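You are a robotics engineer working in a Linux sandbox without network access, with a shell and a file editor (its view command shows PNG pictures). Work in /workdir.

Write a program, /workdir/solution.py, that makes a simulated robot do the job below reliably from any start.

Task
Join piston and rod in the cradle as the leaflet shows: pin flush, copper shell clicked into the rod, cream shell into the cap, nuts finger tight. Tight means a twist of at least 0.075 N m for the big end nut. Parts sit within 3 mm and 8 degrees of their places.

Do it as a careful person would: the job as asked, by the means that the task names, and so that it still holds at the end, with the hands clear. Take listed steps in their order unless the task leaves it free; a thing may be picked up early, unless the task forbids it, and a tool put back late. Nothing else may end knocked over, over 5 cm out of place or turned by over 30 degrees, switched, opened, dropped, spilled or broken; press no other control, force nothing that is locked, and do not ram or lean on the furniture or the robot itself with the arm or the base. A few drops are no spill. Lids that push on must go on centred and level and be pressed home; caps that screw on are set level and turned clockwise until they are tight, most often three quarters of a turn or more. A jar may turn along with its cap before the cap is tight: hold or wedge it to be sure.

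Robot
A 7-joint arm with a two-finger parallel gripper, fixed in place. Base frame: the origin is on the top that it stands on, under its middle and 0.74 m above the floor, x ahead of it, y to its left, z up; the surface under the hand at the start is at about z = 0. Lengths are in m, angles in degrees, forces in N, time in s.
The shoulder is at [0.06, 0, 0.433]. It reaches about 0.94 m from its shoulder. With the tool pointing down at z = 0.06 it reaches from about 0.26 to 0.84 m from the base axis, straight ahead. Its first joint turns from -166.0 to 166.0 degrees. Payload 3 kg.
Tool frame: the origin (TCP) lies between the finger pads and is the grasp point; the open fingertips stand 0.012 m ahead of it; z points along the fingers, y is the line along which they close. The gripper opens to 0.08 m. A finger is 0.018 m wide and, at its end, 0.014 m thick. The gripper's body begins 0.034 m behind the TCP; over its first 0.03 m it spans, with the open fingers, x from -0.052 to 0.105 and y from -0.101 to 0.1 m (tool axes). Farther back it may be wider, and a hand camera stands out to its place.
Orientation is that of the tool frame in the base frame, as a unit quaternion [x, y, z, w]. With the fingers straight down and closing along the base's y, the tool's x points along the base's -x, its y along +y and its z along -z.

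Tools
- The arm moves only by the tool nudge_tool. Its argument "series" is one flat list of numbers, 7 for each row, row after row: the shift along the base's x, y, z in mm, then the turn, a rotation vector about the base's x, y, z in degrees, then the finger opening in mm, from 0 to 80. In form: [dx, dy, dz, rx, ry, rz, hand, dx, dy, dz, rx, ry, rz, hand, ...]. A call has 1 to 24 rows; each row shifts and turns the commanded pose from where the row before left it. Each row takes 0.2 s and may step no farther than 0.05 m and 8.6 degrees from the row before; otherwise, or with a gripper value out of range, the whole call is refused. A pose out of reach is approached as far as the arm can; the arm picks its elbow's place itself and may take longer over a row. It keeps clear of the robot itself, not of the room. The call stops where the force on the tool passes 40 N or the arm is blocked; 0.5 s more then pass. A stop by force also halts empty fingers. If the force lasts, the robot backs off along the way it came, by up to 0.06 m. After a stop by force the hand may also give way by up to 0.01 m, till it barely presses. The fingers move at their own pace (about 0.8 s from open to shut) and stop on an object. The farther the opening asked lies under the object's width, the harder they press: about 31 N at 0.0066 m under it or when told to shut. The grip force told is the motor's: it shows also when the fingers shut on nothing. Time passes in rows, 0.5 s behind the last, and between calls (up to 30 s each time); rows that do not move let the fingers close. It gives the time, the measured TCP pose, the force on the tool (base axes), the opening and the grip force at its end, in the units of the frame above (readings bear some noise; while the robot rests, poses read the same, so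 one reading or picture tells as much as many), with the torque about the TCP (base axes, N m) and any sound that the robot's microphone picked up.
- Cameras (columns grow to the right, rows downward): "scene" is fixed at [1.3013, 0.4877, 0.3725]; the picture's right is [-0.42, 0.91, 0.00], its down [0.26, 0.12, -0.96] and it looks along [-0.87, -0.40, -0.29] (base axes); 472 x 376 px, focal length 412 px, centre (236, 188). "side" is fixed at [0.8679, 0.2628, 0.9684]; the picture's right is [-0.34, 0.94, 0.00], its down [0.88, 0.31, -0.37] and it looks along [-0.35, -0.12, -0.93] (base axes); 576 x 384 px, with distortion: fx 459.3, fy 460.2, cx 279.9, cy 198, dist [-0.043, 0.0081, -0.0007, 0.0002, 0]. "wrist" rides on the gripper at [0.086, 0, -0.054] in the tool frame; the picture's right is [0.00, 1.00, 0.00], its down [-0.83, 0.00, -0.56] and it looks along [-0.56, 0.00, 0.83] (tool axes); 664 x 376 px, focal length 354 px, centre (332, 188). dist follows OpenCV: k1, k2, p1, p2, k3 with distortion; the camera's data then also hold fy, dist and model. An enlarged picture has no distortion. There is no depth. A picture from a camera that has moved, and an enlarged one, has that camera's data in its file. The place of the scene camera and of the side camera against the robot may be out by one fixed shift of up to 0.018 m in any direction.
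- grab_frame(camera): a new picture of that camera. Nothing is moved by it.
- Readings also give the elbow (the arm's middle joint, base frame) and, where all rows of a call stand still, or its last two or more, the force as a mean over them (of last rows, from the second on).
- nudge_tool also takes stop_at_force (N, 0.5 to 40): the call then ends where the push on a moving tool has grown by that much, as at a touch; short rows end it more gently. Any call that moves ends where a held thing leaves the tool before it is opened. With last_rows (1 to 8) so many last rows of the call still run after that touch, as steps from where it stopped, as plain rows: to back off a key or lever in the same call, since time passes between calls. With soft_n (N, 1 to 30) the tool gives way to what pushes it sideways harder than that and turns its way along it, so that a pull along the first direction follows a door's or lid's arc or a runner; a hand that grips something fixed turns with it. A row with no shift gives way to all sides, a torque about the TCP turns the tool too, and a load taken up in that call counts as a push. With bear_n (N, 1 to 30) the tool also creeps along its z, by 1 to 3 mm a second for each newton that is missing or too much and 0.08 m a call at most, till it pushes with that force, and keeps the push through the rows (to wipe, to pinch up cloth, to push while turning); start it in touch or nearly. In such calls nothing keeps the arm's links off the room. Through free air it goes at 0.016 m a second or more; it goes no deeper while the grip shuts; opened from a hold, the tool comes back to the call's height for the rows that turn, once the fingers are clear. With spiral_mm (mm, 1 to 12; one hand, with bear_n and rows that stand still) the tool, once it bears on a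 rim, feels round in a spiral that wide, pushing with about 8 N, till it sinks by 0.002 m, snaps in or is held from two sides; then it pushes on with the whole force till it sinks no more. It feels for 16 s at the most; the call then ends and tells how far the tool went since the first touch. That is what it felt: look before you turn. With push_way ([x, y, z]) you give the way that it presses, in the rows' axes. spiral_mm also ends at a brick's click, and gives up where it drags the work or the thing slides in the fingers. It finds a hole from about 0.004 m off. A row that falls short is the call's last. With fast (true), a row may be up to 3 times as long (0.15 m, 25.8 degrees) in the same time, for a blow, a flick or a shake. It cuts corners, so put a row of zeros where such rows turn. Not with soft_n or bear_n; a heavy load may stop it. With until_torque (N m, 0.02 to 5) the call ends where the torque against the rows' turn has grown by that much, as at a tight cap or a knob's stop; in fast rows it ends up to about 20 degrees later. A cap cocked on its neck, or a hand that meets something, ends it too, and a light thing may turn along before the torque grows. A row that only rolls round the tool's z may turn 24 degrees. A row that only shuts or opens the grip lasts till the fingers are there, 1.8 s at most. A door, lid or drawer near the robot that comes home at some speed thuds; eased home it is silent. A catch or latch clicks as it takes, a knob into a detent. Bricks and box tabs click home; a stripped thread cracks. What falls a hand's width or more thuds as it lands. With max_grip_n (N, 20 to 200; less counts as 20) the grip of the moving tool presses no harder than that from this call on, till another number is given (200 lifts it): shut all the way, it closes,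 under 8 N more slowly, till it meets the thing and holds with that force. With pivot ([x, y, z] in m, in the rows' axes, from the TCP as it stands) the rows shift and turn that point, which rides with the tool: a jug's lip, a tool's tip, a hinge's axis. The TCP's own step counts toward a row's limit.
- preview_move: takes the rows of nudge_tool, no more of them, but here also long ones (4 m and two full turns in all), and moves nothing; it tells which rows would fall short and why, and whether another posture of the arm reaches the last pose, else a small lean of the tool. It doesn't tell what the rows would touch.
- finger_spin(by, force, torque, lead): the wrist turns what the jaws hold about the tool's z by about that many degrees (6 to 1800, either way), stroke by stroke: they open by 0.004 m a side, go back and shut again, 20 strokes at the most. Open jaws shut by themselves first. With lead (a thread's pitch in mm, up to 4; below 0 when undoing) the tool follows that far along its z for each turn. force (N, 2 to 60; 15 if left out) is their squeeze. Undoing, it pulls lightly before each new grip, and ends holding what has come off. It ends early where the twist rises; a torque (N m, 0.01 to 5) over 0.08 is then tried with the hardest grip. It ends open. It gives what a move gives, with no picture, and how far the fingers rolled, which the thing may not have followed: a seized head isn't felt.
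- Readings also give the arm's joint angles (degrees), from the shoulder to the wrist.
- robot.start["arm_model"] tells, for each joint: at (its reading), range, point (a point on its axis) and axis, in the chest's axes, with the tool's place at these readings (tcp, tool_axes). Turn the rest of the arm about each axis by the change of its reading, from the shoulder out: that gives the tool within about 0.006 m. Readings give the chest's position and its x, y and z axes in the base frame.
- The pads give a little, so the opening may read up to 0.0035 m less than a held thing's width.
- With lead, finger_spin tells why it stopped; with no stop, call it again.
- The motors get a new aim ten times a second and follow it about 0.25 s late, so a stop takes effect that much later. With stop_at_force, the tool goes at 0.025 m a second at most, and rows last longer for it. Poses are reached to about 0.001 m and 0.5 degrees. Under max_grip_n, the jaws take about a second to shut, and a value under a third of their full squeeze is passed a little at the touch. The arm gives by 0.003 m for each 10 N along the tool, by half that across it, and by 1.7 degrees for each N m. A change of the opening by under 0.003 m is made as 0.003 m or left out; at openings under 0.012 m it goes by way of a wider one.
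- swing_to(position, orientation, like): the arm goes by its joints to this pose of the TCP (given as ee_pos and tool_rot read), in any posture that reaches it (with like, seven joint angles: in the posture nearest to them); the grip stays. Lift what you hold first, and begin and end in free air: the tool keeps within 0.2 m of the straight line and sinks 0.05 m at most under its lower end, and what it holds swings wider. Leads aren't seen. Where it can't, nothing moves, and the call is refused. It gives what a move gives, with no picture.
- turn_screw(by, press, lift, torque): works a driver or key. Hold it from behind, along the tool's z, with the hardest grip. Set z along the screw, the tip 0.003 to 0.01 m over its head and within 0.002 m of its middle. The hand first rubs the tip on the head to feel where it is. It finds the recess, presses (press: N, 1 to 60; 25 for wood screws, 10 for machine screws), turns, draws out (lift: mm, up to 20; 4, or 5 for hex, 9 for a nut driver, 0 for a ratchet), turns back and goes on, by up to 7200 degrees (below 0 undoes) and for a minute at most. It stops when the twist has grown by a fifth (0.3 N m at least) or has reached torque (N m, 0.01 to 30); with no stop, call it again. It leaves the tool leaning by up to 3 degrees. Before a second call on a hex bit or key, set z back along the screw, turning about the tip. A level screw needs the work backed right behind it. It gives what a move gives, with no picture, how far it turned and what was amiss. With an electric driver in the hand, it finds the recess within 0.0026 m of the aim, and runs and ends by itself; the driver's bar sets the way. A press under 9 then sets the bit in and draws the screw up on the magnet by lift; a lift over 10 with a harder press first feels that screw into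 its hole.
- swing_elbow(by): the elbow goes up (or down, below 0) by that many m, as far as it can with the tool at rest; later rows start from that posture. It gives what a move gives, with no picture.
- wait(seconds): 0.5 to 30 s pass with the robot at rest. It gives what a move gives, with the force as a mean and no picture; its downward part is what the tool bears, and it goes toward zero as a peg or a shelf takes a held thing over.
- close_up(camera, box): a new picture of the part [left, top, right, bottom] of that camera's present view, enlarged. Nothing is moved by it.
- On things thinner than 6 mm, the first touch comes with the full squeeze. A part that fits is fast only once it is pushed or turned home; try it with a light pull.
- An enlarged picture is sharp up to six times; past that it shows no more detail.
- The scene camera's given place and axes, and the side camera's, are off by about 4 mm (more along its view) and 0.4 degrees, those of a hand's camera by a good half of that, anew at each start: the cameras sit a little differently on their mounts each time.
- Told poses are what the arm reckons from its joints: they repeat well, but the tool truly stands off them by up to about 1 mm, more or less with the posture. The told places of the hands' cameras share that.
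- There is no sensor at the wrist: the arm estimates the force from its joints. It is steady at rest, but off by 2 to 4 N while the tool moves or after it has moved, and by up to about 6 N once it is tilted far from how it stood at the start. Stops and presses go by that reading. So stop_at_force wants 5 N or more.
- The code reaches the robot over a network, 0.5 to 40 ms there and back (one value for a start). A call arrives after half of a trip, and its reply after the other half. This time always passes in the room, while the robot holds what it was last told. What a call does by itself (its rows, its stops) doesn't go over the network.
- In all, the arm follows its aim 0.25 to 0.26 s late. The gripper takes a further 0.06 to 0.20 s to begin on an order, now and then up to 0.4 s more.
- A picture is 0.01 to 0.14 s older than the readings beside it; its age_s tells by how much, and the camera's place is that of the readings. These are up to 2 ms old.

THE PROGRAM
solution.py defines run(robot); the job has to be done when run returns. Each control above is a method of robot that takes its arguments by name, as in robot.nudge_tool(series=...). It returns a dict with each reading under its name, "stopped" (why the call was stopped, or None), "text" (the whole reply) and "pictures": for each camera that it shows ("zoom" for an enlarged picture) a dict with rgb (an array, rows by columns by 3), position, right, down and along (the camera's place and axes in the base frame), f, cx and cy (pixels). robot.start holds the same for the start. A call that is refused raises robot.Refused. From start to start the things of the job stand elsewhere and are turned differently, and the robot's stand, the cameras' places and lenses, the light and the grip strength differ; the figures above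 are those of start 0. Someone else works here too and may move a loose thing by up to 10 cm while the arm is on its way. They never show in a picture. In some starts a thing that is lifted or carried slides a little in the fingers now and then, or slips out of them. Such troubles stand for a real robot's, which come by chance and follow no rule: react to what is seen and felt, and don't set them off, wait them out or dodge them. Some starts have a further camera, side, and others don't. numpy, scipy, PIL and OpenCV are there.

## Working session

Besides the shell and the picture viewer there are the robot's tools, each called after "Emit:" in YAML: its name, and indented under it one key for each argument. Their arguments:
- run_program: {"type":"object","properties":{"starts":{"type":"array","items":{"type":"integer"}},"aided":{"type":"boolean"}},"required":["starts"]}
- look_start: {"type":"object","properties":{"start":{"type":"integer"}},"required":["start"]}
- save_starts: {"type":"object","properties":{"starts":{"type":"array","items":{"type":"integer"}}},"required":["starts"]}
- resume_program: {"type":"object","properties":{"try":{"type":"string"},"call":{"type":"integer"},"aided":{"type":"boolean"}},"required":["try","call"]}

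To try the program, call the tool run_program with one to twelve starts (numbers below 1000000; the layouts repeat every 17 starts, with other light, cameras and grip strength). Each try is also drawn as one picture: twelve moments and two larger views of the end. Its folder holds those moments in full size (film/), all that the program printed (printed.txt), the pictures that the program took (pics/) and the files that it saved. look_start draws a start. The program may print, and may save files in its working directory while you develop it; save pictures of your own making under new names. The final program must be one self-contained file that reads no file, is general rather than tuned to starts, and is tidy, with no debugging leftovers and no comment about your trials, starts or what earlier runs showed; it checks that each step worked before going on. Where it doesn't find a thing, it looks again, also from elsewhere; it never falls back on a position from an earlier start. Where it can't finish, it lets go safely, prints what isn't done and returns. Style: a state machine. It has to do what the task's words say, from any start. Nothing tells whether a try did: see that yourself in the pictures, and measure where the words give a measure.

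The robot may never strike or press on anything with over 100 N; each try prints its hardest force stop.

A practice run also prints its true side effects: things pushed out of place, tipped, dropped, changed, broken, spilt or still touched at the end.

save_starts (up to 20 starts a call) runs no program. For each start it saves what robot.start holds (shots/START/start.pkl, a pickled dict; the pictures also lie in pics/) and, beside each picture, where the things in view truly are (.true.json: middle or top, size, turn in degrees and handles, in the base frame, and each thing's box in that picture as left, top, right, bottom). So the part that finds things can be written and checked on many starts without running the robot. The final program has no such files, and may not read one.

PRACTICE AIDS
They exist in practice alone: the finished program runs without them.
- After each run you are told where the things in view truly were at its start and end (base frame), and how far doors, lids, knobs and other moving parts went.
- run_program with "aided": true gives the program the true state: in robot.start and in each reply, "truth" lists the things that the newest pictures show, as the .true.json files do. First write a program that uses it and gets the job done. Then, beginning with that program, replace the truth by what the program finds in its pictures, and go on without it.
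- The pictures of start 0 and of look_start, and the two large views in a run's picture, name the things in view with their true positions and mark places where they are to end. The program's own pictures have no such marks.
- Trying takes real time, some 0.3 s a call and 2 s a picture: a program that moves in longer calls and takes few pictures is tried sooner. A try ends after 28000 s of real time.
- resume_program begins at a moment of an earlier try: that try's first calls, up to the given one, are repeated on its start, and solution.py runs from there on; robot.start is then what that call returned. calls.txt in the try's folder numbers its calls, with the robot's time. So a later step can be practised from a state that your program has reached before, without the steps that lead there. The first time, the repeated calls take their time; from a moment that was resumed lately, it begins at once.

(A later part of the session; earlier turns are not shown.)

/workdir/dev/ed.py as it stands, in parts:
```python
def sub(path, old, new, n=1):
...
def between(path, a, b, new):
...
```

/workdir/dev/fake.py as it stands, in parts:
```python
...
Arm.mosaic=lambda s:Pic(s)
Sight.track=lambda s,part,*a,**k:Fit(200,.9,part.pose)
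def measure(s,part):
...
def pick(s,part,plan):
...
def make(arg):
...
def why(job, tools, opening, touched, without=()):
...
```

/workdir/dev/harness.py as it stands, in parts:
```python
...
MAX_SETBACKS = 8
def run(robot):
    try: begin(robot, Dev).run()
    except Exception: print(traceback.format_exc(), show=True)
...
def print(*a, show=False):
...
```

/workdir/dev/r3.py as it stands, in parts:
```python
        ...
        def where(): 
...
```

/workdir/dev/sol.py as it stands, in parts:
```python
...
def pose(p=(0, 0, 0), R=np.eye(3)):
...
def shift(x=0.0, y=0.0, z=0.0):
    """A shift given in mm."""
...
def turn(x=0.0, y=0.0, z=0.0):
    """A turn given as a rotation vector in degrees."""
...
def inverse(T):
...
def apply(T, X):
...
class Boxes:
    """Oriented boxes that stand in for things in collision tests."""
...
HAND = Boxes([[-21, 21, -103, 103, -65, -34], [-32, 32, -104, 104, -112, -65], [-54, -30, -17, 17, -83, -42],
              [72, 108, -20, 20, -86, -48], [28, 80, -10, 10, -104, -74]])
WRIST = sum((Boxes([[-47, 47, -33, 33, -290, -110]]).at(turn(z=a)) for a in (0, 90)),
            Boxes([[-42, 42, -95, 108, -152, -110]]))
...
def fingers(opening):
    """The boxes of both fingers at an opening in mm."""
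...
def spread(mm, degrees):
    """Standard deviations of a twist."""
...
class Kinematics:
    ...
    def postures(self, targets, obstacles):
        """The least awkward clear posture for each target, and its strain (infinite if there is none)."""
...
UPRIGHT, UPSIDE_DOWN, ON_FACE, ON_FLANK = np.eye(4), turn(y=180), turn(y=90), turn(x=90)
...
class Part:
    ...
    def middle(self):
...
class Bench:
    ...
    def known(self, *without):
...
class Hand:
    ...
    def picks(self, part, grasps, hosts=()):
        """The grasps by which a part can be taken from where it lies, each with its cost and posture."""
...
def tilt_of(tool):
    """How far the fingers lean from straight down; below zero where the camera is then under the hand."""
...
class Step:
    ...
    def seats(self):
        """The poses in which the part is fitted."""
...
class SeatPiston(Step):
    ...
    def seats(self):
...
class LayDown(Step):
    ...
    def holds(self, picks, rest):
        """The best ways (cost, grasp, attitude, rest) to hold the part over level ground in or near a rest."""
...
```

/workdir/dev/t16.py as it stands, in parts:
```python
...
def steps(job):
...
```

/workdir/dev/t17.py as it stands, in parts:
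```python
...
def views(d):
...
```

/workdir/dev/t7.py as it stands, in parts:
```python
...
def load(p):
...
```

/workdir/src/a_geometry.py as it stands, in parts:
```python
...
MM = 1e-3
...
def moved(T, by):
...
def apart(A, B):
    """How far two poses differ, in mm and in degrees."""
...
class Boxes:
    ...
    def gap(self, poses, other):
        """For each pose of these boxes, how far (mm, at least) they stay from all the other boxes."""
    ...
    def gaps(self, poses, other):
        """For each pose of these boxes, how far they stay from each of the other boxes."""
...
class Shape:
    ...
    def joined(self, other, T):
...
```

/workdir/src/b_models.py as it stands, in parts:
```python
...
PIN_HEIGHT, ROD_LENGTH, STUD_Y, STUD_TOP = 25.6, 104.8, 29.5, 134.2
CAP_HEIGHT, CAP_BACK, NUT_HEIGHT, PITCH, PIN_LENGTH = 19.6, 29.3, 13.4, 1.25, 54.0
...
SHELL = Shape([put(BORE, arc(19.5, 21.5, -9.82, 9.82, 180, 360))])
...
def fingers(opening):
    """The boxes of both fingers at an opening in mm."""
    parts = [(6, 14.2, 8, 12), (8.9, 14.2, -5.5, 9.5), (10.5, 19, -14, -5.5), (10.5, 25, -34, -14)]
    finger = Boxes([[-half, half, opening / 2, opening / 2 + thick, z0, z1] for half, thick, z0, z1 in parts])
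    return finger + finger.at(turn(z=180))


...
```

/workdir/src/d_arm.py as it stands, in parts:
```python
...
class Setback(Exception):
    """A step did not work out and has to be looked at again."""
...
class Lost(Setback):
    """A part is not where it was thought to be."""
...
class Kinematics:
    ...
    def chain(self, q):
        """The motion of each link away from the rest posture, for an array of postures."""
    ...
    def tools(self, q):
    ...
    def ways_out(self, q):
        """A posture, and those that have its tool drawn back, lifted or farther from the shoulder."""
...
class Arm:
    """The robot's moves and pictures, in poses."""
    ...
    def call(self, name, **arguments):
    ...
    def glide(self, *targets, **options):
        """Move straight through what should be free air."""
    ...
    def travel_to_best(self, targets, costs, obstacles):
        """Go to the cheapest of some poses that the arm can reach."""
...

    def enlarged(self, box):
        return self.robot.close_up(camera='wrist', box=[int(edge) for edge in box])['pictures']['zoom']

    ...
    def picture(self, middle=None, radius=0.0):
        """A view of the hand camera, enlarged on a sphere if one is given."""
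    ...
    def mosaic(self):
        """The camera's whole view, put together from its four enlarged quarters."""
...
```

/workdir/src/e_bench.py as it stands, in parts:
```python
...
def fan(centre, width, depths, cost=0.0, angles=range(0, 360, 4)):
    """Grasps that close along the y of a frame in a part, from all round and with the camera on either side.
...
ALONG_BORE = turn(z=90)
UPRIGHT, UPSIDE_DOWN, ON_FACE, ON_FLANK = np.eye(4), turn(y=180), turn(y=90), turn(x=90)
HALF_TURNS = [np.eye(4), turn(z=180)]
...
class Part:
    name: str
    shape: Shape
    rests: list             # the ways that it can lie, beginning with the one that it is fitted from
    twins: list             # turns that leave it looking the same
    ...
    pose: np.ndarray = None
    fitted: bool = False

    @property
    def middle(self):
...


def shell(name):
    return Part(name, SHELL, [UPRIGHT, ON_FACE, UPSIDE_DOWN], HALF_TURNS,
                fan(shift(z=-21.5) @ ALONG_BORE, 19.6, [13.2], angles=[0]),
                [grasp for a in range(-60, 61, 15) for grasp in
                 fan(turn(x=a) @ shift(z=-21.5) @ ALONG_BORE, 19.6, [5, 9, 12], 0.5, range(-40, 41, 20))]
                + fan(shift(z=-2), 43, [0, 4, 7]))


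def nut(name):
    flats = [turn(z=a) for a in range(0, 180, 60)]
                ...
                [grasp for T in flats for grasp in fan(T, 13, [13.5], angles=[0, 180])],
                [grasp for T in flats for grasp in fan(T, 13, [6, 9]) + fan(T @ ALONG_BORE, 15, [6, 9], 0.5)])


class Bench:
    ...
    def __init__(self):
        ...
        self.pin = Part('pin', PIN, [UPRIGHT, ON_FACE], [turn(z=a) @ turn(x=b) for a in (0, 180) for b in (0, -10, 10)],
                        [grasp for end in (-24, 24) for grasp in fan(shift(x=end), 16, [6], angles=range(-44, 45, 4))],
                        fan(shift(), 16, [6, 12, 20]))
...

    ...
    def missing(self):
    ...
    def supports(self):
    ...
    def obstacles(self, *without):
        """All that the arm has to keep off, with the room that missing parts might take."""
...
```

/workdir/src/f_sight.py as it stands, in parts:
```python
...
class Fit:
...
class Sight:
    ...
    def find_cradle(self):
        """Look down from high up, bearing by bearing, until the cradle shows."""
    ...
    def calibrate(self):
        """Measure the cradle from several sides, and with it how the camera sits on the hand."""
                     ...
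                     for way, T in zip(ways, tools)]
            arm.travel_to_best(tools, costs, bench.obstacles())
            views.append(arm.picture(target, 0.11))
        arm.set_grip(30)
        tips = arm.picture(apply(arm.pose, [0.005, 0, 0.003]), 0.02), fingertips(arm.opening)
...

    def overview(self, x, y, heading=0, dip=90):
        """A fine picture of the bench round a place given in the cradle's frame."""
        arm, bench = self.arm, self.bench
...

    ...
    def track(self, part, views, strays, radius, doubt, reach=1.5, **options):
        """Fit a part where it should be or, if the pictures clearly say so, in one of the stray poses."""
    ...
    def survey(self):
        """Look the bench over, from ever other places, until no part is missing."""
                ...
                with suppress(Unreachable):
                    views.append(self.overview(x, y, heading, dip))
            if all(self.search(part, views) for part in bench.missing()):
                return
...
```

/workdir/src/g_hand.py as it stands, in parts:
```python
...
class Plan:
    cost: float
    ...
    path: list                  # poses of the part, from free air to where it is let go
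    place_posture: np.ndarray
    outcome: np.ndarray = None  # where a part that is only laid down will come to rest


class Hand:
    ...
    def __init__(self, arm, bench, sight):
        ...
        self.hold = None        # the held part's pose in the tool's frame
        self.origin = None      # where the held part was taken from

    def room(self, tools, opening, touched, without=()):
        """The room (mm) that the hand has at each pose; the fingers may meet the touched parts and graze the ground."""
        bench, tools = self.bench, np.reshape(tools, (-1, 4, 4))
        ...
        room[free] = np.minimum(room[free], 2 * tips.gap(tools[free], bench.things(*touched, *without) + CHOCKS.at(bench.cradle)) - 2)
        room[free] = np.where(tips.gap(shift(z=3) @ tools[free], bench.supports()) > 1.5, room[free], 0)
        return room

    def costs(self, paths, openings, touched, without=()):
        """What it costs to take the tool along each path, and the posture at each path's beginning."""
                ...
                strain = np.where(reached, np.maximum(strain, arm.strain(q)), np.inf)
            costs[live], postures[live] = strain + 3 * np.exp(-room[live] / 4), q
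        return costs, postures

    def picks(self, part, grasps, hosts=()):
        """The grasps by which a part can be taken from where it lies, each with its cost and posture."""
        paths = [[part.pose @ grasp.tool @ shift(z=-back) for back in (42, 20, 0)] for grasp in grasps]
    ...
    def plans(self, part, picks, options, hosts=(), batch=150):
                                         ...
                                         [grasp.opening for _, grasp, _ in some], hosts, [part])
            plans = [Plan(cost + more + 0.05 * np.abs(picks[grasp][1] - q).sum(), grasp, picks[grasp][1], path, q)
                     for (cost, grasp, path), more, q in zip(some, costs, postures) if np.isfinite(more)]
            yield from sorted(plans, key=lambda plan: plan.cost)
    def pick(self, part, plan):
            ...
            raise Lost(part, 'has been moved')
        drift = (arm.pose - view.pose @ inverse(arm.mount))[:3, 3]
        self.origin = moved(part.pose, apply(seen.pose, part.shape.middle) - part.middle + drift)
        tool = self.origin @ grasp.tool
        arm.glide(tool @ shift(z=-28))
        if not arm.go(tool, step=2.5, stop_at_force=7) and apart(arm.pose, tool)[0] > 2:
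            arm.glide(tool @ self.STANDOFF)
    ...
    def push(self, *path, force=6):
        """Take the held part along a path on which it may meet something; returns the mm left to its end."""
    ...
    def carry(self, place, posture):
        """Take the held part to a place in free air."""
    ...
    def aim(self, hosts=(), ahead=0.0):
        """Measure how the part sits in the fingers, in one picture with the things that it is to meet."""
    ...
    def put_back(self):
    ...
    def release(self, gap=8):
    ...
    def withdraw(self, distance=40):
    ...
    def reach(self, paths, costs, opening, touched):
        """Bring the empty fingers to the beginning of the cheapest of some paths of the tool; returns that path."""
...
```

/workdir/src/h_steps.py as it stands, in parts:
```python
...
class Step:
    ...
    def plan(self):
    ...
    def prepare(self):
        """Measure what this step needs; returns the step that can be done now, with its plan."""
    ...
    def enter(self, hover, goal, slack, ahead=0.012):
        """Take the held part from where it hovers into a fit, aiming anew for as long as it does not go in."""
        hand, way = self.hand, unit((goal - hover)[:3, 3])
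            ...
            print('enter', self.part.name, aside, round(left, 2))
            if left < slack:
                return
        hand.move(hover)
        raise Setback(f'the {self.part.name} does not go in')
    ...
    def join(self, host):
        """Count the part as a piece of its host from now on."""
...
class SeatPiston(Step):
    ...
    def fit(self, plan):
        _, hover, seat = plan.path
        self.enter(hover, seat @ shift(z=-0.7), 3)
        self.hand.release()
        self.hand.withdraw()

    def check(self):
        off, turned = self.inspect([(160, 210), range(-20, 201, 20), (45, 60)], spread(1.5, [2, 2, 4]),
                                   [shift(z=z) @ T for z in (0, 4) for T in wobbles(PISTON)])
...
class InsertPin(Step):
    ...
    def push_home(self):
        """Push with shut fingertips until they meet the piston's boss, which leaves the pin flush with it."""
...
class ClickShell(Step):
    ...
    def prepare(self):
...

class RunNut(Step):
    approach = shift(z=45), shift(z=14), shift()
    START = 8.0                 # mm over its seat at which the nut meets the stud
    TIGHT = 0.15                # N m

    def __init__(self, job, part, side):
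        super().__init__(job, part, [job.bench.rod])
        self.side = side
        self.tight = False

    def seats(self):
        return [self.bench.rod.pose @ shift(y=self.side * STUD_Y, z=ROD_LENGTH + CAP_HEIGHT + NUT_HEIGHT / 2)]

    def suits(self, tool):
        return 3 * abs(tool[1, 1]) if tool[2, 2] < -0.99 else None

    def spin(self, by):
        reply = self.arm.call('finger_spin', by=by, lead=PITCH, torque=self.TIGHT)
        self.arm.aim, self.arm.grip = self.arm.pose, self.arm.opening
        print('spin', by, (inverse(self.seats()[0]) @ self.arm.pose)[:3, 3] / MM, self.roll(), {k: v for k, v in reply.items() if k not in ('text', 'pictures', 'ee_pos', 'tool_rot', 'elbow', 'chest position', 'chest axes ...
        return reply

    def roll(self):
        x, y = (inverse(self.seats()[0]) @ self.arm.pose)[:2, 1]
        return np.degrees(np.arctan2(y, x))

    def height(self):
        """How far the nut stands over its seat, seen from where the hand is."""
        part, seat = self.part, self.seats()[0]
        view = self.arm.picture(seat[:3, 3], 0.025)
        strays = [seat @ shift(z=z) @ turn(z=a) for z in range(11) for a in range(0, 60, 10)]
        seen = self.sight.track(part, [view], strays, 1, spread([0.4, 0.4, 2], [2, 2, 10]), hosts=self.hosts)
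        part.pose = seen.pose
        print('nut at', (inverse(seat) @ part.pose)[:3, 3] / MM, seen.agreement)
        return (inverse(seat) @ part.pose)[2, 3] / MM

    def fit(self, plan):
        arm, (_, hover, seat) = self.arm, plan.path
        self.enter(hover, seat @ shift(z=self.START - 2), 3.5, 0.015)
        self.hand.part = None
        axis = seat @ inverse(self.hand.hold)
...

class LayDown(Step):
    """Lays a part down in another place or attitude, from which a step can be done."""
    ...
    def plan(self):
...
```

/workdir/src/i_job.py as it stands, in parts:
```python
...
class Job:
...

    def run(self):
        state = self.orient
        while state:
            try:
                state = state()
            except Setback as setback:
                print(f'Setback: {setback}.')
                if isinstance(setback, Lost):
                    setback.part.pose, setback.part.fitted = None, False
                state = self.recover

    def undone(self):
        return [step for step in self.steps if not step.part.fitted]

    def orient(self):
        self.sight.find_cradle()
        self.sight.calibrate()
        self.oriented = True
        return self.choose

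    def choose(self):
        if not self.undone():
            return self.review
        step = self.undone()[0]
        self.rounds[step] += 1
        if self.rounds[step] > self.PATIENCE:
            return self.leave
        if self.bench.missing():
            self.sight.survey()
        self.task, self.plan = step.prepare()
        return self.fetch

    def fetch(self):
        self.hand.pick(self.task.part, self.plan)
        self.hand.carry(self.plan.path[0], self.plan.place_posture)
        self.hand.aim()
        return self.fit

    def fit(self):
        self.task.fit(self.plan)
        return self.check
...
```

```bash
cd /workdir && python3 - <<'E'
import pickle,sys,numpy as np
sys.path.insert(0,'dev')
from sol import *
c,P=pickle.load(open('dev/layout3.pkl','rb'))
P[7]=c@shift(-8,-190,6.5)@turn(z=85)@ON_FLANK
pickle.dump((c,P),open('dev/layout3.pkl','wb'))
E
cat > /tmp/t.py <<'E'
import sys; sys.path.insert(0,'/workdir/dev')
from fake import *
job=make(sys.argv[1]); b=job.bench; p=getattr(b,sys.argv[2])
for s in job.steps[:3]: s.part.pose=s.seats()[0]
print(p.middle, apply(inverse(b.cradle),p.middle),(inverse(b.cradle)@p.pose)[:3,:3], np.hypot(p.middle[0]-.06,p.middle[1]))
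G=p.other_grasps
room=np.array([job.hand.room(p.pose@g.tool,g.opening,[p])[0] for g in G])
n=0
for k in np.argsort(-room):
    g=G[k]; T=p.pose@g.tool
    q,c=job.arm.kinematics.postures(T,Boxes([[5000,5001,0,1,0,1]]))
    if np.isfinite(c[0]): 
        print(g.width,T[:3,2],round(tilt_of(T)),room[k].round(1),end=''); why(job,[T],g.opening,[p]); n+=1
        if n>11: break
print(len(job.hand.picks(p,G)))
E
python3 /tmp/t.py 8 copper | cut -c1-200; python3 /tmp/t.py 5 copper | cut -c1-200
```

```text
[0.76 0.43 0.01] [ 0.35 -0.14  0.01] [[ 0.64 -0.76  0.13]
 [ 0.77  0.63 -0.11]
 [ 0.    0.17  0.98]] 0.8176725599850703
19.6 [ 0.26  0.02 -0.97] -15 0.0    [('fingers', 'table', -4.2), ('fingers', 'rails', -5.2)] [34. 92. -4. 32. -5. 43. 33.] [inf]
19.6 [ 0.26  0.02 -0.97] 15 0.0    [('fingers', 'table', -4.2), ('fingers', 'rails', -5.2)] [  33.   92.   -2.   32.   -8.   43. -147.] [inf]
19.6 [ 0.5   0.05 -0.87] 30 -1.2    [('hand', 'rails', 0.8)] [  34.   89.   -6.   42.  -21.   24. -132.] [inf]
19.6 [ 0.42  0.04 -0.91] 25 -2.5    [('hand', 'rails', -0.5), ('fingers', 'table', -4.2), ('fingers', 'rails', -3.3)] [  34.   87.   -3.   45.  -19.   27. -136.] [inf]
19.6 [ 0.5   0.05 -0.87] 30 -3.8    [('hand', 'rails', -1.8)] [  34.   91.   -6.   39.  -20.   25. -133.] [inf]
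19.6 [ 0.42  0.04 -0.91] 25 -5.2    [('hand', 'rails', -3.2), ('fingers', 'table', -6.9), ('fingers', 'rails', -3.3)] [  34.   88.   -4.   43.  -17.   27. -137.] [inf]
19.6 [ 0.42  0.04 -0.91] -25 -6.8    [('hand', 'board', -4.8), ('fingers', 'table', -4.2), ('fingers', 'rails', -3.3)] [ 36.  87.  -7.  46. -12.  26.  41.] [inf]
19.6 [ 0.26  0.02 -0.97] 15 -7.2    [('fingers', 'rails', -2.6)] [  33.   90.   -2.   36.   -8.   41. -146.] [inf]
19.6 [ 0.26  0.02 -0.97] -15 -7.2    [('fingers', 'rails', -2.6)] [34. 90. -4. 36. -6. 41. 33.] [inf]
19.6 [ 0.5   0.05 -0.87] 30 -7.3    [('hand', 'rails', -5.3), ('fingers', 'table', -3.1)] [  34.   94.   -7.   34.  -18.   27. -135.] [inf]
19.6 [ 0.5   0.05 -0.87] 30 -8.6    [('hand', 'rails', -6.6), ('fingers', 'table', -4.4), ('fingers', 'rails', -9.1)] [  33.   84.   -2.   52.  -34.   20. -123.] [inf]
19.6 [ 0.42  0.04 -0.91] 25 -8.8    [('hand', 'rails', -6.8), ('fingers', 'table', -10.5), ('fingers', 'rails', -3.3)] [  34.   90.   -5.   40.  -16.   29. -138.] [inf]
0
[ 0.32 -0.19  0.01] [-0.12 -0.19  0.01] [[ 0.    0.84 -0.55]
 [-0.   -0.55 -0.84]
 [-1.    0.   -0.  ]] 0.3210632529689723
43 [ 0.4   0.6  -0.69] 46 0.0    [] [-52.  43.   0. 139.  73.  45.  -3.] [0.14]
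43 [ 0.4   0.6  -0.69] -46 0.0    [] [ -73.   45.   17.  140.   61.   34. -177.] [0.38]
43 [ 0.42  0.64 -0.64] 50 0.0    [('fingers', 'table', -4.3), ('fingers', 'board', -5.2)] [-55.  45.   1. 137.  71.  49.  -3.] [0.13]
43 [ 0.42  0.64 -0.64] -50 0.0    [('fingers', 'table', -4.3), ('fingers', 'board', -5.2)] [ -75.   47.   18.  139.   59.   36. -177.] [0.37]
43 [ 0.42  0.64 -0.64] 50 0.0    [('fingers', 'table', -1.7), ('fingers', 'board', -2.7)] [-55.  45.   1. 137.  71.  49.  -3.] [0.13]
43 [ 0.42  0.64 -0.64] -50 0.0    [('fingers', 'table', -1.7), ('fingers', 'board', -2.7)] [ -75.   47.   17.  139.   58.   37. -176.] [0.36]
43 [ 0.42  0.64 -0.64] 50 0.0    [] [-55.  45.   1. 138.  70.  49.  -2.] [0.12]
43 [ 0.42  0.64 -0.64] -50 0.0    [] [ -75.   46.   17.  139.   58.   37. -176.] [0.35]
43 [ 0.45  0.67 -0.59] -54 0.0    [('fingers', 'table', -4.1), ('fingers', 'board', -5.4)] [ -81.   50.   20.  138.   53.   38. -174.] [0.34]
43 [ 0.45  0.67 -0.59] 54 0.0    [('fingers', 'table', -1.8), ('fingers', 'board', -2.7)] [-58.  46.   1. 136.  68.  52.  -2.] [0.12]
43 [ 0.45  0.67 -0.59] -54 0.0    [('fingers', 'table', -1.8), ('fingers', 'board', -2.7)] [ -81.   49.   20.  138.   53.   39. -174.] [0.33]
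43 [ 0.45  0.67 -0.59] 54 0.0    [] [-58.  46.   1. 136.  67.  52.  -2.] [0.11]
0
```

View /workdir/shots/5/pics/000_side.png

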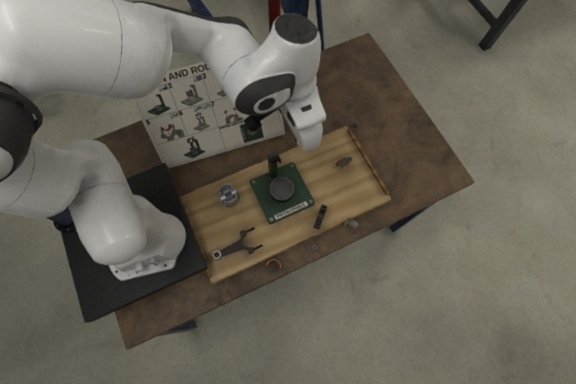

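```bash
cd /workdir && sed -n '/plan SeatPiston/,/inspect piston/p' runs/025_start11/log.txt | cut -c1-200; ls runs/025_start11/ov_01[3-6]*; python3 dev/mont.py /tmp/m.png 2 1 $(ls runs/025_start11/ov_01[2-6]* | sed -n '3,8p')
```

```text
plan SeatPiston piston cost 3.0 w54 tilt -28 > -28 [ -64.   23.   14.  163.   37.   20. -177.] [ -31.   28.   -0.  136.   41.   38. -158.]
  track piston [120] 0.74/69 moved [ 0.13 -0.35  0.09] [-0.3   0.05 -0.11] sway [-0.  0. -0.]
  track piston [127] 0.60/23 moved [0.07 0.86 0.01] [ 0.95 -0.   -0.02] sway [-0.06 -0.05  0.  ]
  track piston [129] 0.69/29 moved [-0.13  0.54  0.54] [ 1.97  0.01 -0.04] sway [-0.24 -0.03  0.17]
 #132 nudge_tool [ -0.   -0.  -12.2   0.    0.    0. ] g0 {'stop_at_force': 6} [ 440.1 -148.5   81.6] F [3.1, 0.7, -1.3] T [0.07, 0.31, -0.06] o54.0/35.9  stopped in row 4: FORCE's line, as far along 
enter piston (0, 0) 5.98
  track piston [134] 0.61/23 moved [-0.08 -0.05 -0.25] [-0.69 -0.02 -0.02] sway [-0.2   0.15  0.13]
 #137 nudge_tool [ -0.   -0.  -12.2   0.    0.    0. ] g0 {'stop_at_force': 6} [ 439.9 -148.6   81.3] F [2.8, 0.9, -2.4] T [0.18, -0.01, -0.06] o54.0/36.0  stopped in row 5: FORCE's line, as far along
enter piston (0, 0) 5.49
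  track piston [140] 0.59/22 moved [ 0.09  0.22 -0.29] [-0.02 -0.02  0.02] sway [-0.2   0.11  0.19]
 #143 nudge_tool [ -0.   -0.  -12.2   0.    0.    0. ] g0 {'stop_at_force': 6} [ 440.  -149.4   81.9] F [1.0, 0.6, -0.2] T [0.13, 0.25, -0.06] o54.0/36.2  stopped in row 5: FORCE's line, as far along 
enter piston (0.8, 0) 5.75
  track piston [145] 0.65/27 moved [-0.09  0.17  0.26] [-1.07 -0.   -0.01] sway [-0.2   0.15  0.23]
 #147 nudge_tool [ -0.   -0.  -12.2   0.    0.    0. ] g0 {'stop_at_force': 6} [ 439.6 -148.8   77.9] F [1.8, -0.5, -1.2] T [0.05, 0.36, -0.09] o54.0/35.8  stopped in row 5: FORCE's line, as far along
enter piston (-0.8, 0) 2.12
  track piston [154, 156] 0.75/202 moved [-0.31  0.06  0.37] [-0.12  0.14  0.36] sway [0.09 0.1  0.28]
inspect piston [-0.37  0.01  0.37] [-0.12  0.14  0.36]
runs/025_start11/ov_0134.jpg
runs/025_start11/ov_0140.jpg
runs/025_start11/ov_0145.jpg
runs/025_start11/ov_0154.jpg
runs/025_start11/ov_0156.jpg
runs/025_start11/ov_0159.jpg
runs/025_start11/ov_0162.jpg
runs/025_start11/ov_0165.jpg
```

View /tmp/m.png

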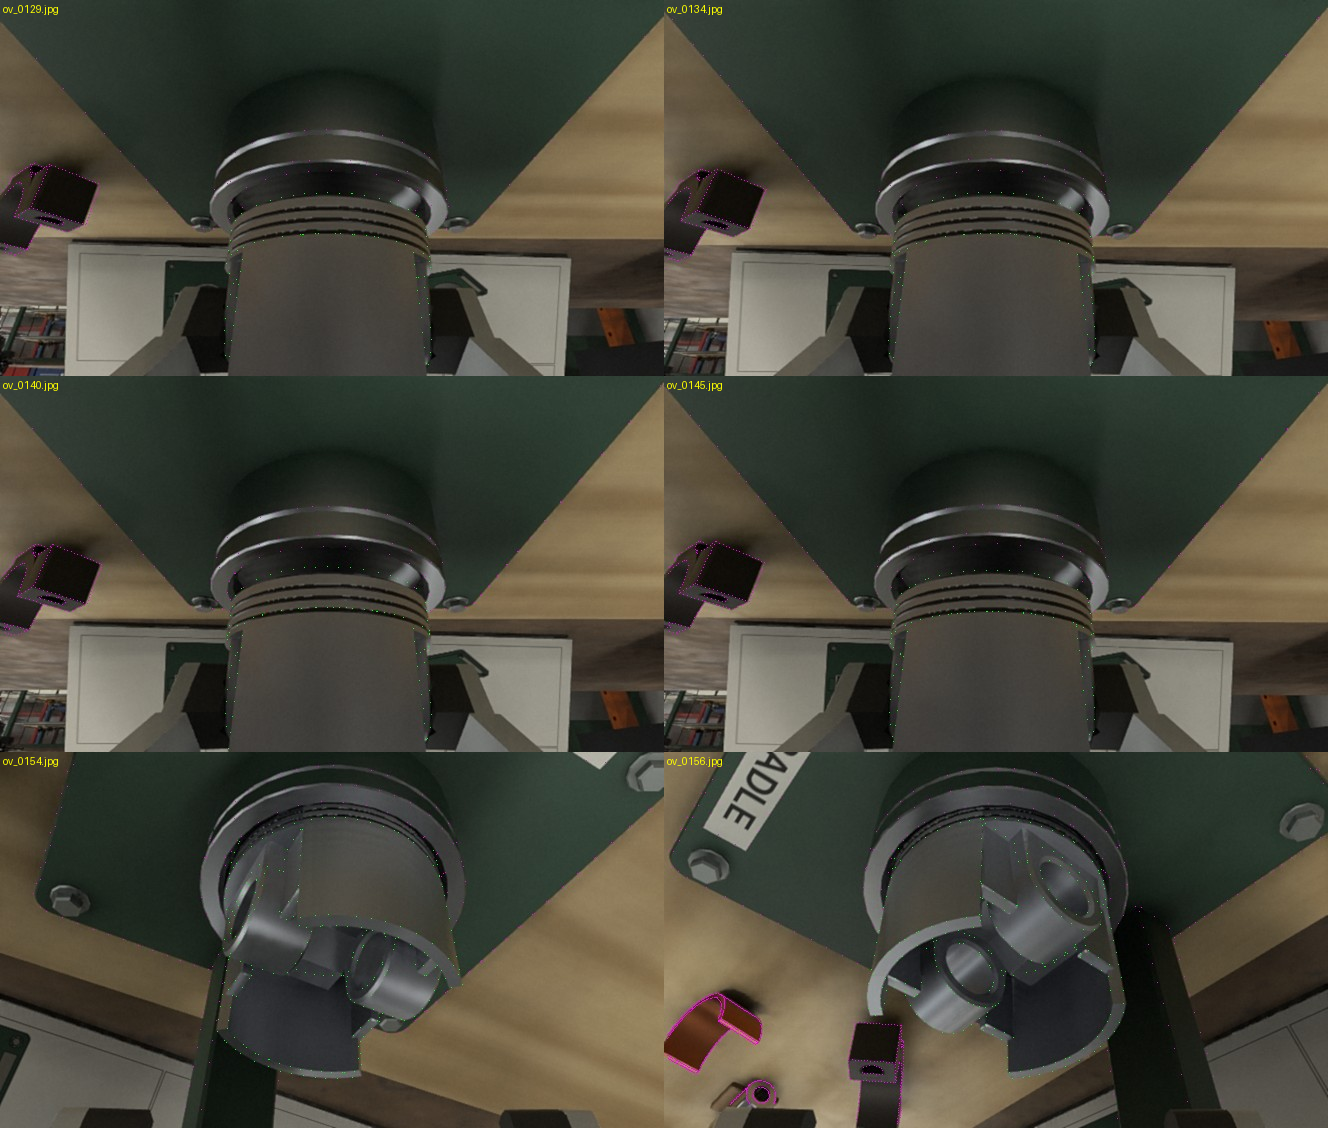

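```bash
cd /workdir && python3 - <<'E'
import sys; sys.path.insert(0,'/workdir/dev')
from ed import *
# fingers: closer to the rounded tips
sub('src/b_models.py',"parts = [(6, 14.2, 8, 12), (8.9, 14.2, -5.5, 9.5), (10.5, 19, -14, -5.5), (10.5, 25, -34, -14)]",
 "parts = [(6.3, 14.2, 8, 11.9), (8.1, 14.2, 8, 10.6), (8.9, 14.2, -5.5, 8.9), (10.5, 19, -14, -5.5),\n             (10.5, 25, -34, -14)]")
between('src/e_bench.py','def shell(name):','def nut(name):','''def shell(name):
    by_faces = [grasp for a in range(-75, 76, 15) for grasp in
                fan(turn(x=a) @ shift(z=-21.5) @ ALONG_BORE, 19.6, [5, 9, 12], 0.5, range(-60, 61, 10))]
    return Part(name, SHELL, [UPRIGHT, ON_FACE, UPSIDE_DOWN], HALF_TURNS,
                fan(shift(z=-21.5) @ ALONG_BORE, 19.6, [13.2], angles=[0]),
                by_faces + fan(shift(z=-2), 43, [0, 4, 7, 12, 16], angles=range(0, 360, 6)))


''')
sub('src/e_bench.py',"    fitted: bool = False\n","    engaged: bool = False   # whether it is in its place and only has to be driven home\n    fitted: bool = False\n")
sub('src/e_bench.py',"fan(shift(x=end), 16, [6], angles","fan(shift(x=end), 16, [6, 7.5], angles")
sub('src/e_bench.py',"fan(T, 13, [6, 9]) + fan(T @ ALONG_BORE, 15, [6, 9], 0.5)","fan(T, 13, [7, 9.5, 12]) + fan(T @ ALONG_BORE, 15, [7, 9.5, 12], 0.5)")
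sub('src/g_hand.py',"room[free] = np.where(tips.gap(shift(z=3) @ tools[free], bench.supports()) > 1.5, room[free], 0)",
  "room[free] = np.where(tips.gap(tools[free], bench.supports()) > 0, room[free], 0)")
sub('src/g_hand.py',"the fingers may meet the touched parts and graze the ground","the fingers may meet the touched parts")
sub('src/g_hand.py',"apart(arm.pose, tool)[0] > 2:","apart(arm.pose, tool)[0] > 3.5:")
sub('src/g_hand.py',"        self.origin = None      # where the held part was taken from\n",
 "        self.origin = None      # where the held part was taken from\n        self.regrets = []       # poses of the tool in plans that failed\n")
sub('src/g_hand.py',"""            costs[live], postures[live] = strain + 3 * np.exp(-room[live] / 4), q
""","""            costs[live], postures[live] = strain + 3 * np.exp(-room[live] / 4), q
        for T in self.regrets:
            unlike = (paths[:, -1, :3] - T[:3]) / [0.4, 0.4, 0.4, 0.02]
            costs += 3 * np.exp(-(unlike ** 2).sum((1, 2)))
""")
sub('src/g_hand.py',"""        drift = (arm.pose - view.pose @ inverse(arm.mount))[:3, 3]
        self.origin = moved(part.pose, apply(seen.pose, part.shape.middle) - part.middle + drift)
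""","""        self.origin = moved(part.pose, apply(seen.pose, part.shape.middle) - part.middle + arm.drift(view))
""")
sub('src/d_arm.py',"    def enlarged(self, box):",'''    def drift(self, view):
        """How far the tool's told place lies from where a fitted view puts it."""
        return (self.pose - view.pose @ inverse(self.mount))[:3, 3]

    def enlarged(self, box):''')
sub('src/h_steps.py',"""        self.enter(hover, seat @ shift(z=-0.7), 3)
""","""        floor = seat @ shift(z=-0.7)
        if self.enter(hover, floor, 7) > 2.5:
            self.hand.push(floor, force=9)
""")
sub('src/h_steps.py',"""            if left < slack:
                return
""","""            if left < slack:
                return left
""")
sub('src/h_steps.py','''"""Take the held part from where it hovers into a fit, aiming anew for as long as it does not go in."""''',
 '''"""Take the held part from where it hovers into a fit, aiming anew until it goes in; returns the mm left."""''')
sub('src/h_steps.py',"""        self.hand.release()
        self.hand.withdraw()
        self.push_home()
""","""        self.hand.release()
        self.part.engaged = True
        self.hand.withdraw()
        self.push_home()
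""")
between('src/h_steps.py','class RunNut(Step):','class LayDown(Step):','''class RunNut(Step):
    approach = shift(z=35), shift(z=14), shift()
    START = 8.0                 # mm over its seat at which the nut meets the stud
    HIGH = 16.0                 # mm over the seat at which the tool can turn all round above the cap's back
    LOW = 14.0                  # mm over the seat at which it can turn by 30 degrees to either side of the bore
    TIGHT = 0.15                # N m

    def __init__(self, job, part, side):
        super().__init__(job, part, [job.bench.rod])
        self.side = side

    def seats(self):
        return [self.bench.rod.pose @ shift(y=self.side * STUD_Y, z=ROD_LENGTH + CAP_HEIGHT + NUT_HEIGHT / 2)]

    def suits(self, tool):
        return 3 * abs(tool[1, 1]) if tool[2, 2] < -0.99 else None

    def fit(self, plan):
        self.enter(plan.path[1], moved(plan.path[2], self.seats()[0][:3, 2] * (self.START - 2) * MM), 3.5, 0.015)
        self.hand.part, self.part.engaged = None, True
        self.spin(1080)
        self.hand.withdraw(20)

    def spin(self, by):
        """Turn the nut by so many degrees; returns whether it came tight."""
        reply = self.arm.call('finger_spin', by=float(by), lead=PITCH, torque=self.TIGHT)
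        self.arm.aim, self.arm.grip = self.arm.pose, self.arm.opening
        print('spin', by, (inverse(self.seats()[0]) @ self.arm.pose)[:3, 3] / MM, self.roll(self.arm.pose), np.degrees(self.arm.q[6]))
        return 'torque' in (reply['stopped'] or '')

    def roll(self, T):
        """The angle, about the stud, from the rod's bore to the y of a frame."""
        x, y = (inverse(self.seats()[0]) @ T)[:2, 1]
        return np.degrees(np.arctan2(y, x))

    def tool(self, level, roll):
        return self.seats()[0] @ shift(z=level) @ turn(z=roll - 90) @ turn(y=180)

    def locate(self):
        """Measure the nut from where the hand is; returns its height over its seat and the arm's drift."""
        part, seat = self.part, self.seats()[0]
        view = self.arm.picture(seat[:3, 3], 0.025)
        strays = [seat @ shift(z=z) @ turn(z=a) for z in range(10) for a in range(0, 60, 10)]
        seen = self.sight.track(part, [view], strays, 1, spread([0.4, 0.4, 2], [2, 2, 10]), hosts=self.hosts)
        if seen.agreement < 0.45:
            raise Lost(part, 'is not on its stud')
        part.pose = seen.pose
        print('nut at', (inverse(seat) @ part.pose)[:3, 3] / MM, self.roll(part.pose), seen.agreement)
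        return (inverse(seat) @ part.pose)[2, 3] / MM, self.arm.drift(view)

    def straddle(self, level, drift):
        """Put the open fingers beside the flats that lie most nearly across the bore; returns their roll."""
        arm, flats = self.arm, (self.roll(self.part.pose) + 22) % 60 - 22
        now, least = self.roll(arm.pose), np.degrees(arm.q[6]) - 30         # leaves the wrist room for a stroke
        rolls = np.linspace(now, now + least + (flats - now - least) % 180, 4)
        path = [self.tool(max(level, self.HIGH) + 2, roll) for roll in rolls] + [self.tool(level, rolls[-1])]
        arm.glide(*[moved(T, drift) for T in path])
        return flats

    def check(self):
        """Run the nut down with wide strokes above the cap's back, then tighten it with short ones beside that."""
        paths = [[self.tool(level, roll) for level in (45, 25)] for roll in (0, 180)]
        self.hand.reach(paths, 0, 21, [self.part, *self.hosts])
        tight = False
        for _ in range(16):
            height, drift = self.locate()
            if height > 0.6 and not tight:
                drop = min(height + 0.3, 3 * PITCH)
                self.straddle(max(self.HIGH + drop, self.LOW + height), drift)
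                tight = self.spin(360 * drop / PITCH)
            else:
                tight = self.spin(self.straddle(self.LOW + max(height, 0), drift) + 30)
                if tight and height < 1.2:
                    return self.hand.withdraw()
        self.hand.withdraw()
        raise Setback(f'the {self.part.name} does not come tight')

    def finish(self):
        self.join(self.bench.rod)


''')
between('src/i_job.py','    def run(self):','def run(robot)','''    def run(self):
        state = self.orient
        while state:
            try:
                state = state()
            except Lost as loss:
                print(f'Setback: {loss}.')
                loss.part.pose, loss.part.engaged = None, False
                state = self.recover
            except Setback as setback:
                print(f'Setback: {setback}.')
                self.hand.regrets += self.plan.tools if self.plan else []
                state = self.recover

    def undone(self):
        return [step for step in self.steps if not step.part.fitted]

    def orient(self):
        self.sight.find_cradle()
        self.sight.calibrate()
        self.oriented = True
        return self.choose

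    def choose(self):
        self.plan = None
        if not self.undone():
            return self.review
        step = self.undone()[0]
        self.rounds[step] += 1
        if self.rounds[step] > self.PATIENCE:
            return self.leave
        if self.bench.missing():
            self.sight.survey()
        if step.part.engaged:
            self.task = step
            return self.check
        self.task, self.plan = step.prepare()
        return self.fetch

    def fetch(self):
        self.hand.pick(self.task.part, self.plan)
        self.hand.carry(self.plan.path[0], self.plan.place_posture)
        self.hand.aim()
        return self.fit

    def fit(self):
        self.task.fit(self.plan)
        return self.check

    def check(self):
        self.task.check()
        self.task.finish()
        return self.choose

    def review(self):
        """Make sure that the later steps have not undone the first ones."""
        for step in self.steps[:3]:
            try:
                step.check()
            except Setback as setback:
                print(f'In doubt: {setback}.')
        return self.leave

    def recover(self):
        self.plan = None
        self.rounds['setbacks'] += 1
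        if self.rounds['setbacks'] > 3 * self.PATIENCE:
            return self.leave
        if self.hand.part:
            self.hand.put_back()
        return self.choose if self.oriented else self.orient

    def leave(self):
        with suppress(Setback):
            if self.hand.part:
                self.hand.put_back()
        with suppress(Setback):
            if self.oriented:
                self.sight.stand_back(0, -40)
        undone = ', '.join(step.part.name for step in self.undone())
        print(f'Not fitted: {undone}.' if undone else 'Piston and rod are joined.')


''')
sub('src/f_sight.py','''    def overview(self, x, y, heading=0, dip=90):
        """A fine picture of the bench round a place given in the cradle's frame."""''','''    def stand_back(self, x, y, heading=0, dip=90):
        """Take the camera high over a place given in the cradle's frame."""''')
sub('src/f_sight.py','''        arm.travel_to_best(tools, costs, bench.obstacles())
        return arm.mosaic()
''','''        arm.travel_to_best(tools, costs, bench.obstacles())
''')
sub('src/f_sight.py','''                    views.append(self.overview(x, y, heading, dip))
''','''                    self.stand_back(x, y, heading, dip)
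                    views.append(self.arm.mosaic())
''')
sub('src/g_hand.py','''    place_posture: np.ndarray
''','''    place_posture: np.ndarray
    tools: list                 # the tool's poses where it takes the part and where it lets go
''')
sub('src/g_hand.py','''            plans = [Plan(cost + more + 0.05 * np.abs(picks[grasp][1] - q).sum(), grasp, picks[grasp][1], path, q)
''','''            plans = [Plan(cost + more + 0.05 * np.abs(picks[grasp][1] - q).sum(), grasp, picks[grasp][1], path, q,
                          [part.pose @ grasp.tool, path[-1] @ grasp.tool])
''')
sub('dev/fake.py',"Sight.track=lambda s,part,*a,**k:Fit(200,.9,part.pose)","Sight.track=lambda s,part,v,strays,*a,**k:Fit(200,.9,strays[0] if part.engaged and 'nut' in part.name else part.pose)")
E
./build.sh dev/harness.py; export OMP_NUM_THREADS=1 OPENBLAS_NUM_THREADS=1; (timeout 550 python3 dev/fake.py 3 5 0 2 > /tmp/f1.txt &  timeout 550 python3 dev/fake.py 8 6 11 > /tmp/f2.txt; wait); cat /tmp/f1.txt /tmp/f2.txt
```

```text
3 FAIL 44s swings 160 | Sea:pis c3.0 2s | Sta:rod c3.8 1s | Ins:pin c4.3 1s | Lay:cop c3.6 3s | Cli:cop c2.3 1s | Lay:cap c3.4 3s | Cli:cre c0.8 2s | Lay:cap c4.3 5s | Fit:cap c2.2 1s | Lay:fir c3.3 4s | Run:fir c2.0 1s | 
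  !! Setback: the second nut cannot be got at. | 
  !! Setback: the second nut cannot be got at. | 
  !! Setback: the second nut cannot be got at. | 
  !! Setback: the second nut cannot be got at. | 
  !! Setback: the second nut cannot be got at. | 
  !! Not fitted: second nut.
5 OK 38s swings 170 | Sea:pis c3.4 2s | Sta:rod c4.0 1s | Ins:pin c3.3 1s | Lay:cop c4.9 2s | Cli:cop c2.3 1s | Lay:cre c4.2 3s | Cli:cre c1.7 2s | Lay:cap c5.7 4s | Fit:cap c1.5 1s | Run:fir c4.8 1s | Run:sec c2.5 1s
0 OK 41s swings 166 | Sea:pis c2.6 2s | Sta:rod c3.7 1s | Ins:pin c3.3 1s | Lay:cop c3.6 3s | Cli:cop c2.1 1s | Lay:cre c2.8 4s | Cli:cre c0.8 2s | Lay:cap c5.1 4s | Fit:cap c2.0 1s | Lay:fir c3.6 4s | Run:fir c2.1 1s | Run:sec c2.1 1s
2 OK 30s swings 147 | Sea:pis c3.0 2s | Sta:rod c3.7 1s | Ins:pin c3.8 1s | Cli:cop c2.1 1s | Cli:cre c0.7 2s | Lay:cap c6.1 4s | Fit:cap c2.0 1s | Run:fir c2.0 1s | Lay:sec c5.4 3s | Run:sec c1.9 1s
8 FAIL 15s swings 63 | Sea:pis c3.2 2s | Sta:rod c3.7 1s | Ins:pin c3.6 1s | 
  !! Setback: the copper shell cannot be got at. | 
  !! Setback: the copper shell cannot be got at. | 
  !! Setback: the copper shell cannot be got at. | 
  !! Setback: the copper shell cannot be got at. | 
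  !! Setback: the copper shell cannot be got at. | 
  !! Not fitted: copper shell, cream shell, cap, first nut, second nut.
6 OK 46s swings 163 | Sea:pis c2.4 1s | Sta:rod c3.7 1s | Ins:pin c4.2 1s | Cli:cop c2.1 1s | Lay:cre c4.1 5s | 
  !! Setback: the arm cannot get to a place to look from. | Cli:cre c1.0 4s | Lay:cap c7.2 4s | Fit:cap c1.8 1s | Run:fir c2.0 1s | Run:sec c2.0 1s
11 OK 30s swings 136 | Sea:pis c3.0 1s | Sta:rod c3.7 1s | Ins:pin c3.6 1s | Cli:cop c2.3 1s | Cli:cre c0.8 2s | Lay:cap c6.5 4s | Fit:cap c1.6 1s | Run:fir c2.4 1s | Lay:sec c2.8 4s | Run:sec c2.1 1s
```

```bash
cd /workdir && python3 /tmp/t.py 8 copper | cut -c1-200; cat > /tmp/t2.py <<'E'
import sys; sys.path.insert(0,'/workdir/dev')
from fake import *
job=make('3'); b=job.bench
job.stop=lambda s: s.task.part is b.nuts[0] and type(s.task) is RunNut
try: job.run()
except StopIteration: pass
p=b.nuts[1]; print(apply(inverse(b.cradle),p.middle),p.pose[2,:3])
G=p.other_grasps
room=np.array([job.hand.room(p.pose@g.tool,g.opening,[p])[0] for g in G])
for k in np.argsort(-room)[:8]:
    g=G[k]; T=p.pose@g.tool; print(g.width,T[:3,2],round(tilt_of(T)),room[k].round(1),end=''); why(job,[T],g.opening,[p])
picks=job.hand.picks(p,G); print(len(picks))
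L=LayDown(job.steps[-1],p)
for r in p.rests: print([(round(w[0],1),w[1].width,w[4]) for w in L.holds(picks,r)])
job=make('6'); b=job.bench
_t=Arm.travel_to_best
def t(self,targets,costs,obstacles):
    try: _t(self,targets,costs,obstacles)
    except Unreachable:
        traceback.print_stack(limit=4); print(np.degrees(self.q).round(), [(p.name,(apply(inverse(b.cradle),p.middle)/MM).round()) for p in b.known()]); why(job,[self.pose],self.opening,[]); raise StopIteration
Arm.travel_to_best=t
try: job.run()
except StopIteration: pass
E
python3 /tmp/t2.py | cut -c1-400
```

```text
[0.76 0.43 0.01] [ 0.35 -0.14  0.01] [[ 0.64 -0.76  0.13]
 [ 0.77  0.63 -0.11]
 [ 0.    0.17  0.98]] 0.8176725599850703
19.6 [ 0.26  0.02 -0.97] 15 0.0    [('fingers', 'table', -4.1), ('fingers', 'rails', -5.2)] [  33.   92.   -2.   32.   -8.   43. -147.] [inf]
19.6 [ 0.42  0.04 -0.91] 25 0.0    [] [  34.   91.   -5.   36.  -15.   31. -139.] [inf]
19.6 [ 0.34  0.03 -0.94] 20 0.0    [('fingers', 'table', -3.5), ('fingers', 'rails', -5.1)] [  34.   88.   -3.   42.  -12.   33. -142.] [inf]
19.6 [ 0.26  0.02 -0.97] -15 0.0    [('fingers', 'table', -4.1), ('fingers', 'rails', -5.2)] [34. 92. -4. 32. -5. 43. 33.] [inf]
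19.6 [ 0.26  0.02 -0.97] 15 0.0    [('fingers', 'rails', -2.6)] [  33.   90.   -2.   36.   -8.   41. -146.] [inf]
19.6 [ 0.26  0.02 -0.97] -15 0.0    [('fingers', 'rails', -2.6)] [34. 90. -4. 36. -6. 41. 33.] [inf]
19.6 [ 0.34  0.03 -0.94] -20 0.0    [('fingers', 'table', -3.5), ('fingers', 'rails', -5.1)] [35. 88. -5. 43. -8. 33. 37.] [inf]
19.6 [ 0.34  0.03 -0.94] 20 0.0    [('fingers', 'table', -6.3), ('fingers', 'rails', -5.1)] [  34.   89.   -3.   40.  -12.   34. -142.] [inf]
19.6 [ 0.34  0.03 -0.94] -20 0.0    [('fingers', 'table', -6.3), ('fingers', 'rails', -5.1)] [35. 89. -5. 40. -8. 34. 36.] [inf]
19.6 [ 0.34  0.03 -0.94] 20 0.0    [('fingers', 'table', -5.3), ('fingers', 'board', -2.4), ('fingers', 'rails', -7.4)] [  33.   85.   -2.   48.  -15.   30. -140.] [inf]
19.6 [ 0.34  0.03 -0.94] 20 0.0    [('fingers', 'table', -1.6), ('fingers', 'rails', -6.9)] [  33.   83.   -1.   50.  -16.   30. -139.] [0.72]
19.6 [ 0.34  0.03 -0.94] -20 0.0    [('fingers', 'table', -5.3), ('fingers', 'board', -2.4), ('fingers', 'rails', -7.4)] [36. 85. -6. 48. -9. 30. 38.] [inf]
0
[-0.01 -0.19  0.01] [-0.  1.  0.]
13 [-0.45 -0.58 -0.68] 47 0.0    [('fingers', 'table', -13.1), ('fingers', 'board', -2.4)] [ 50.  79.  -0.  52.  -2.  95. -45.] [0.41]
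15 [-0.   -0.03 -1.  ] -2 0.0    [('fingers', 'board', -7.2)] [  17.   58.   29.  107.  -56.   32. -180.] [0.55]
15 [-0.   -0.03 -1.  ] 2 0.0    [('fingers', 'board', -7.2)] [ 44.  51.   4. 111. -14.  20. -26.] [0.22]
15 [-0.   -0.03 -1.  ] -2 0.0    [('fingers', 'board', -5.6)] [  17.   58.   29.  108.  -56.   32. -180.] [0.56]
15 [-0.   -0.03 -1.  ] 2 0.0    [('fingers', 'board', -5.6)] [ 44.  51.   4. 112. -14.  20. -26.] [0.22]
15 [ 0.    0.03 -1.  ] 2 0.0    [('fingers', 'board', -7.4)] [  15.   59.   29.  109.  -60.   27. -178.] [0.57]
15 [ 0.    0.03 -1.  ] -2 0.0    [('fingers', 'board', -7.4)] [ 39.  52.   7. 113. -18.  14. -24.] [0.3]
15 [ 0.    0.03 -1.  ] 2 0.0    [('fingers', 'board', -7.2)] [  15.   59.   29.  109.  -59.   27. -178.] [0.57]
0
[]
[]
[  20.   25.   16.  155.  -84.   22. -182.] [('piston', array([ 0.,  0., 70.])), ('rod', array([  0.,   7., 132.])), ('cap', array([-149.,   33.,   27.])), ('pin', array([ 0.,  0., 71.])), ('cream shell', array([ 180., -130.,   23.])), ('first nut', array([163., -23.,  18.])), ('second nut', array([156.,  41.,  19.]))]
    [] [  20.   25.   16.  155.  -84.   22. -182.] [0.66]  File "/workdir/dev/fake.py", line 34, in measure
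    v=[s.look_at(part)]; v.append(s.look_at(part,v)); return v
  File "/workdir/dev/sol.py", line 1152, in look_at
    return self.look(part.middle, part.shape.radius * 1.1 + 0.012, ways, costs, earlier)
  File "/workdir/dev/sol.py", line 1141, in look
    self.arm.travel_to_best(tools, costs, self.bench.obstacles())
  File "/tmp/t2.py", line 20, in t
    traceback.print_stack(limit=4); print(np.degrees(self.q).round(), [(p.name,(apply(inverse(b.cradle),p.middle)/MM).round()) for p in b.known()]); why(job,[self.pose],self.opening,[]); raise StopIteration
```

```bash
cd /workdir && cat > /tmp/t2.py <<'E'
import sys; sys.path.insert(0,'/workdir/dev')
from fake import *
job=make('8'); b=job.bench; p=b.copper
for tower in (0,1):
  if tower:
    for s in job.steps[:3]: s.part.pose=s.seats()[0]
  for lean in (0,-10,10,-20,20):
    G=[];P=[]
    for a,t,d in product(range(-75,76,15),range(-60,61,10),(5,9,12,13.5)):
        for g in fan(turn(x=a) @ shift(z=-21.5) @ ALONG_BORE, 19.6, [d], 0.5, [t]):
            g.tool=g.tool@turn(x=lean); G.append(g); P.append((a,t,d))
    t0=time.time(); picks=job.hand.picks(p,G)
    print(tower,lean,len(picks),round(time.time()-t0,1),[(P[G.index(g)],round(float(c),1),round(float(job.hand.room(p.pose@g.tool,g.opening,[p])[0]),1)) for g,(c,q) in sorted(picks.items(),key=lambda x:x[1][0])[:5]])
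job=make('6'); b=job.bench
for s in job.steps[:3]: s.part.pose=s.seats()[0]
arm=job.arm; arm.q=np.radians([  20.,   25.,   16.,  155.,  -84.,   22., -182.]); k=arm.kinematics
print(k.tools([arm.q])[0])
ex=k.ways_out(arm.q); print(len(ex))
obs=b.obstacles(); body=HAND+WRIST+fingers(80)
print(body.gaps(k.tools([arm.q]),obs).round()[0])
for e in ex[::4]:
    way=np.linspace(arm.q,e,20); links=k.chain(way); hand = np.linalg.inv(links[:, 4]) @ links[:, 6] @ k.tool
    print(np.degrees(e).round(), body.gap(k.tools(way),obs).min().round(), k.forearm.gap(links[:,4],obs).min().round(), HAND.gap(hand,k.forearm).min().round())
E
python3 /tmp/t2.py | cut -c1-300
```

```text
0 0 2 0.5 [((-60, -20, 13.5), 4.7, 0.1), ((-75, -40, 13.5), 5.2, 2.0)]
0 -10 3 0.3 [((-60, -30, 13.5), 2.9, 8.9), ((-75, -40, 13.5), 3.1, 3.0), ((-75, -40, 12), 3.7, 1.7)]
0 10 4 0.3 [((-75, -40, 13.5), 2.1, 8.1), ((-75, -40, 12), 2.3, 6.7), ((-60, -30, 13.5), 2.9, 9.5), ((-75, -40, 9), 3.2, 3.9)]
0 -20 0 0.2 []
0 20 1 0.3 [((-75, -40, 13.5), 2.6, 5.1)]
1 0 0 0.4 []
1 -10 0 0.3 []
1 10 0 0.3 []
1 -20 0 0.2 []
1 20 1 0.3 [((-75, -40, 13.5), 2.6, 5.1)]
[[-0.49  0.86  0.13  0.28]
 [ 0.83  0.51 -0.23  0.21]
 [-0.26 -0.01 -0.96  0.08]
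 [ 0.    0.    0.    1.  ]]
10
[ 69.  57.  24.  71. 277.  83. 319.  45.  18.  43.  55.  55.  42.  18.  20.  43.  79.  40. 101. 101.  52.  50.  23.  36.  50.  33.  55.  42.  55.  33.  39.  38.  26.  24.  38.  30.  44.  28.  31.
  28.  39. 250. 268. 151. 152. 136. 137. 238. 238.]
[  20.   25.   16.  155.  -84.   22. -182.] 18.0 64.0 58.0
[   5.   14.   32.  161.  -69.   24. -196.] 17.0 28.0 44.0
[  -4.   26.   45.  148.  -67.   36. -199.] -25.0 41.0 31.0
```

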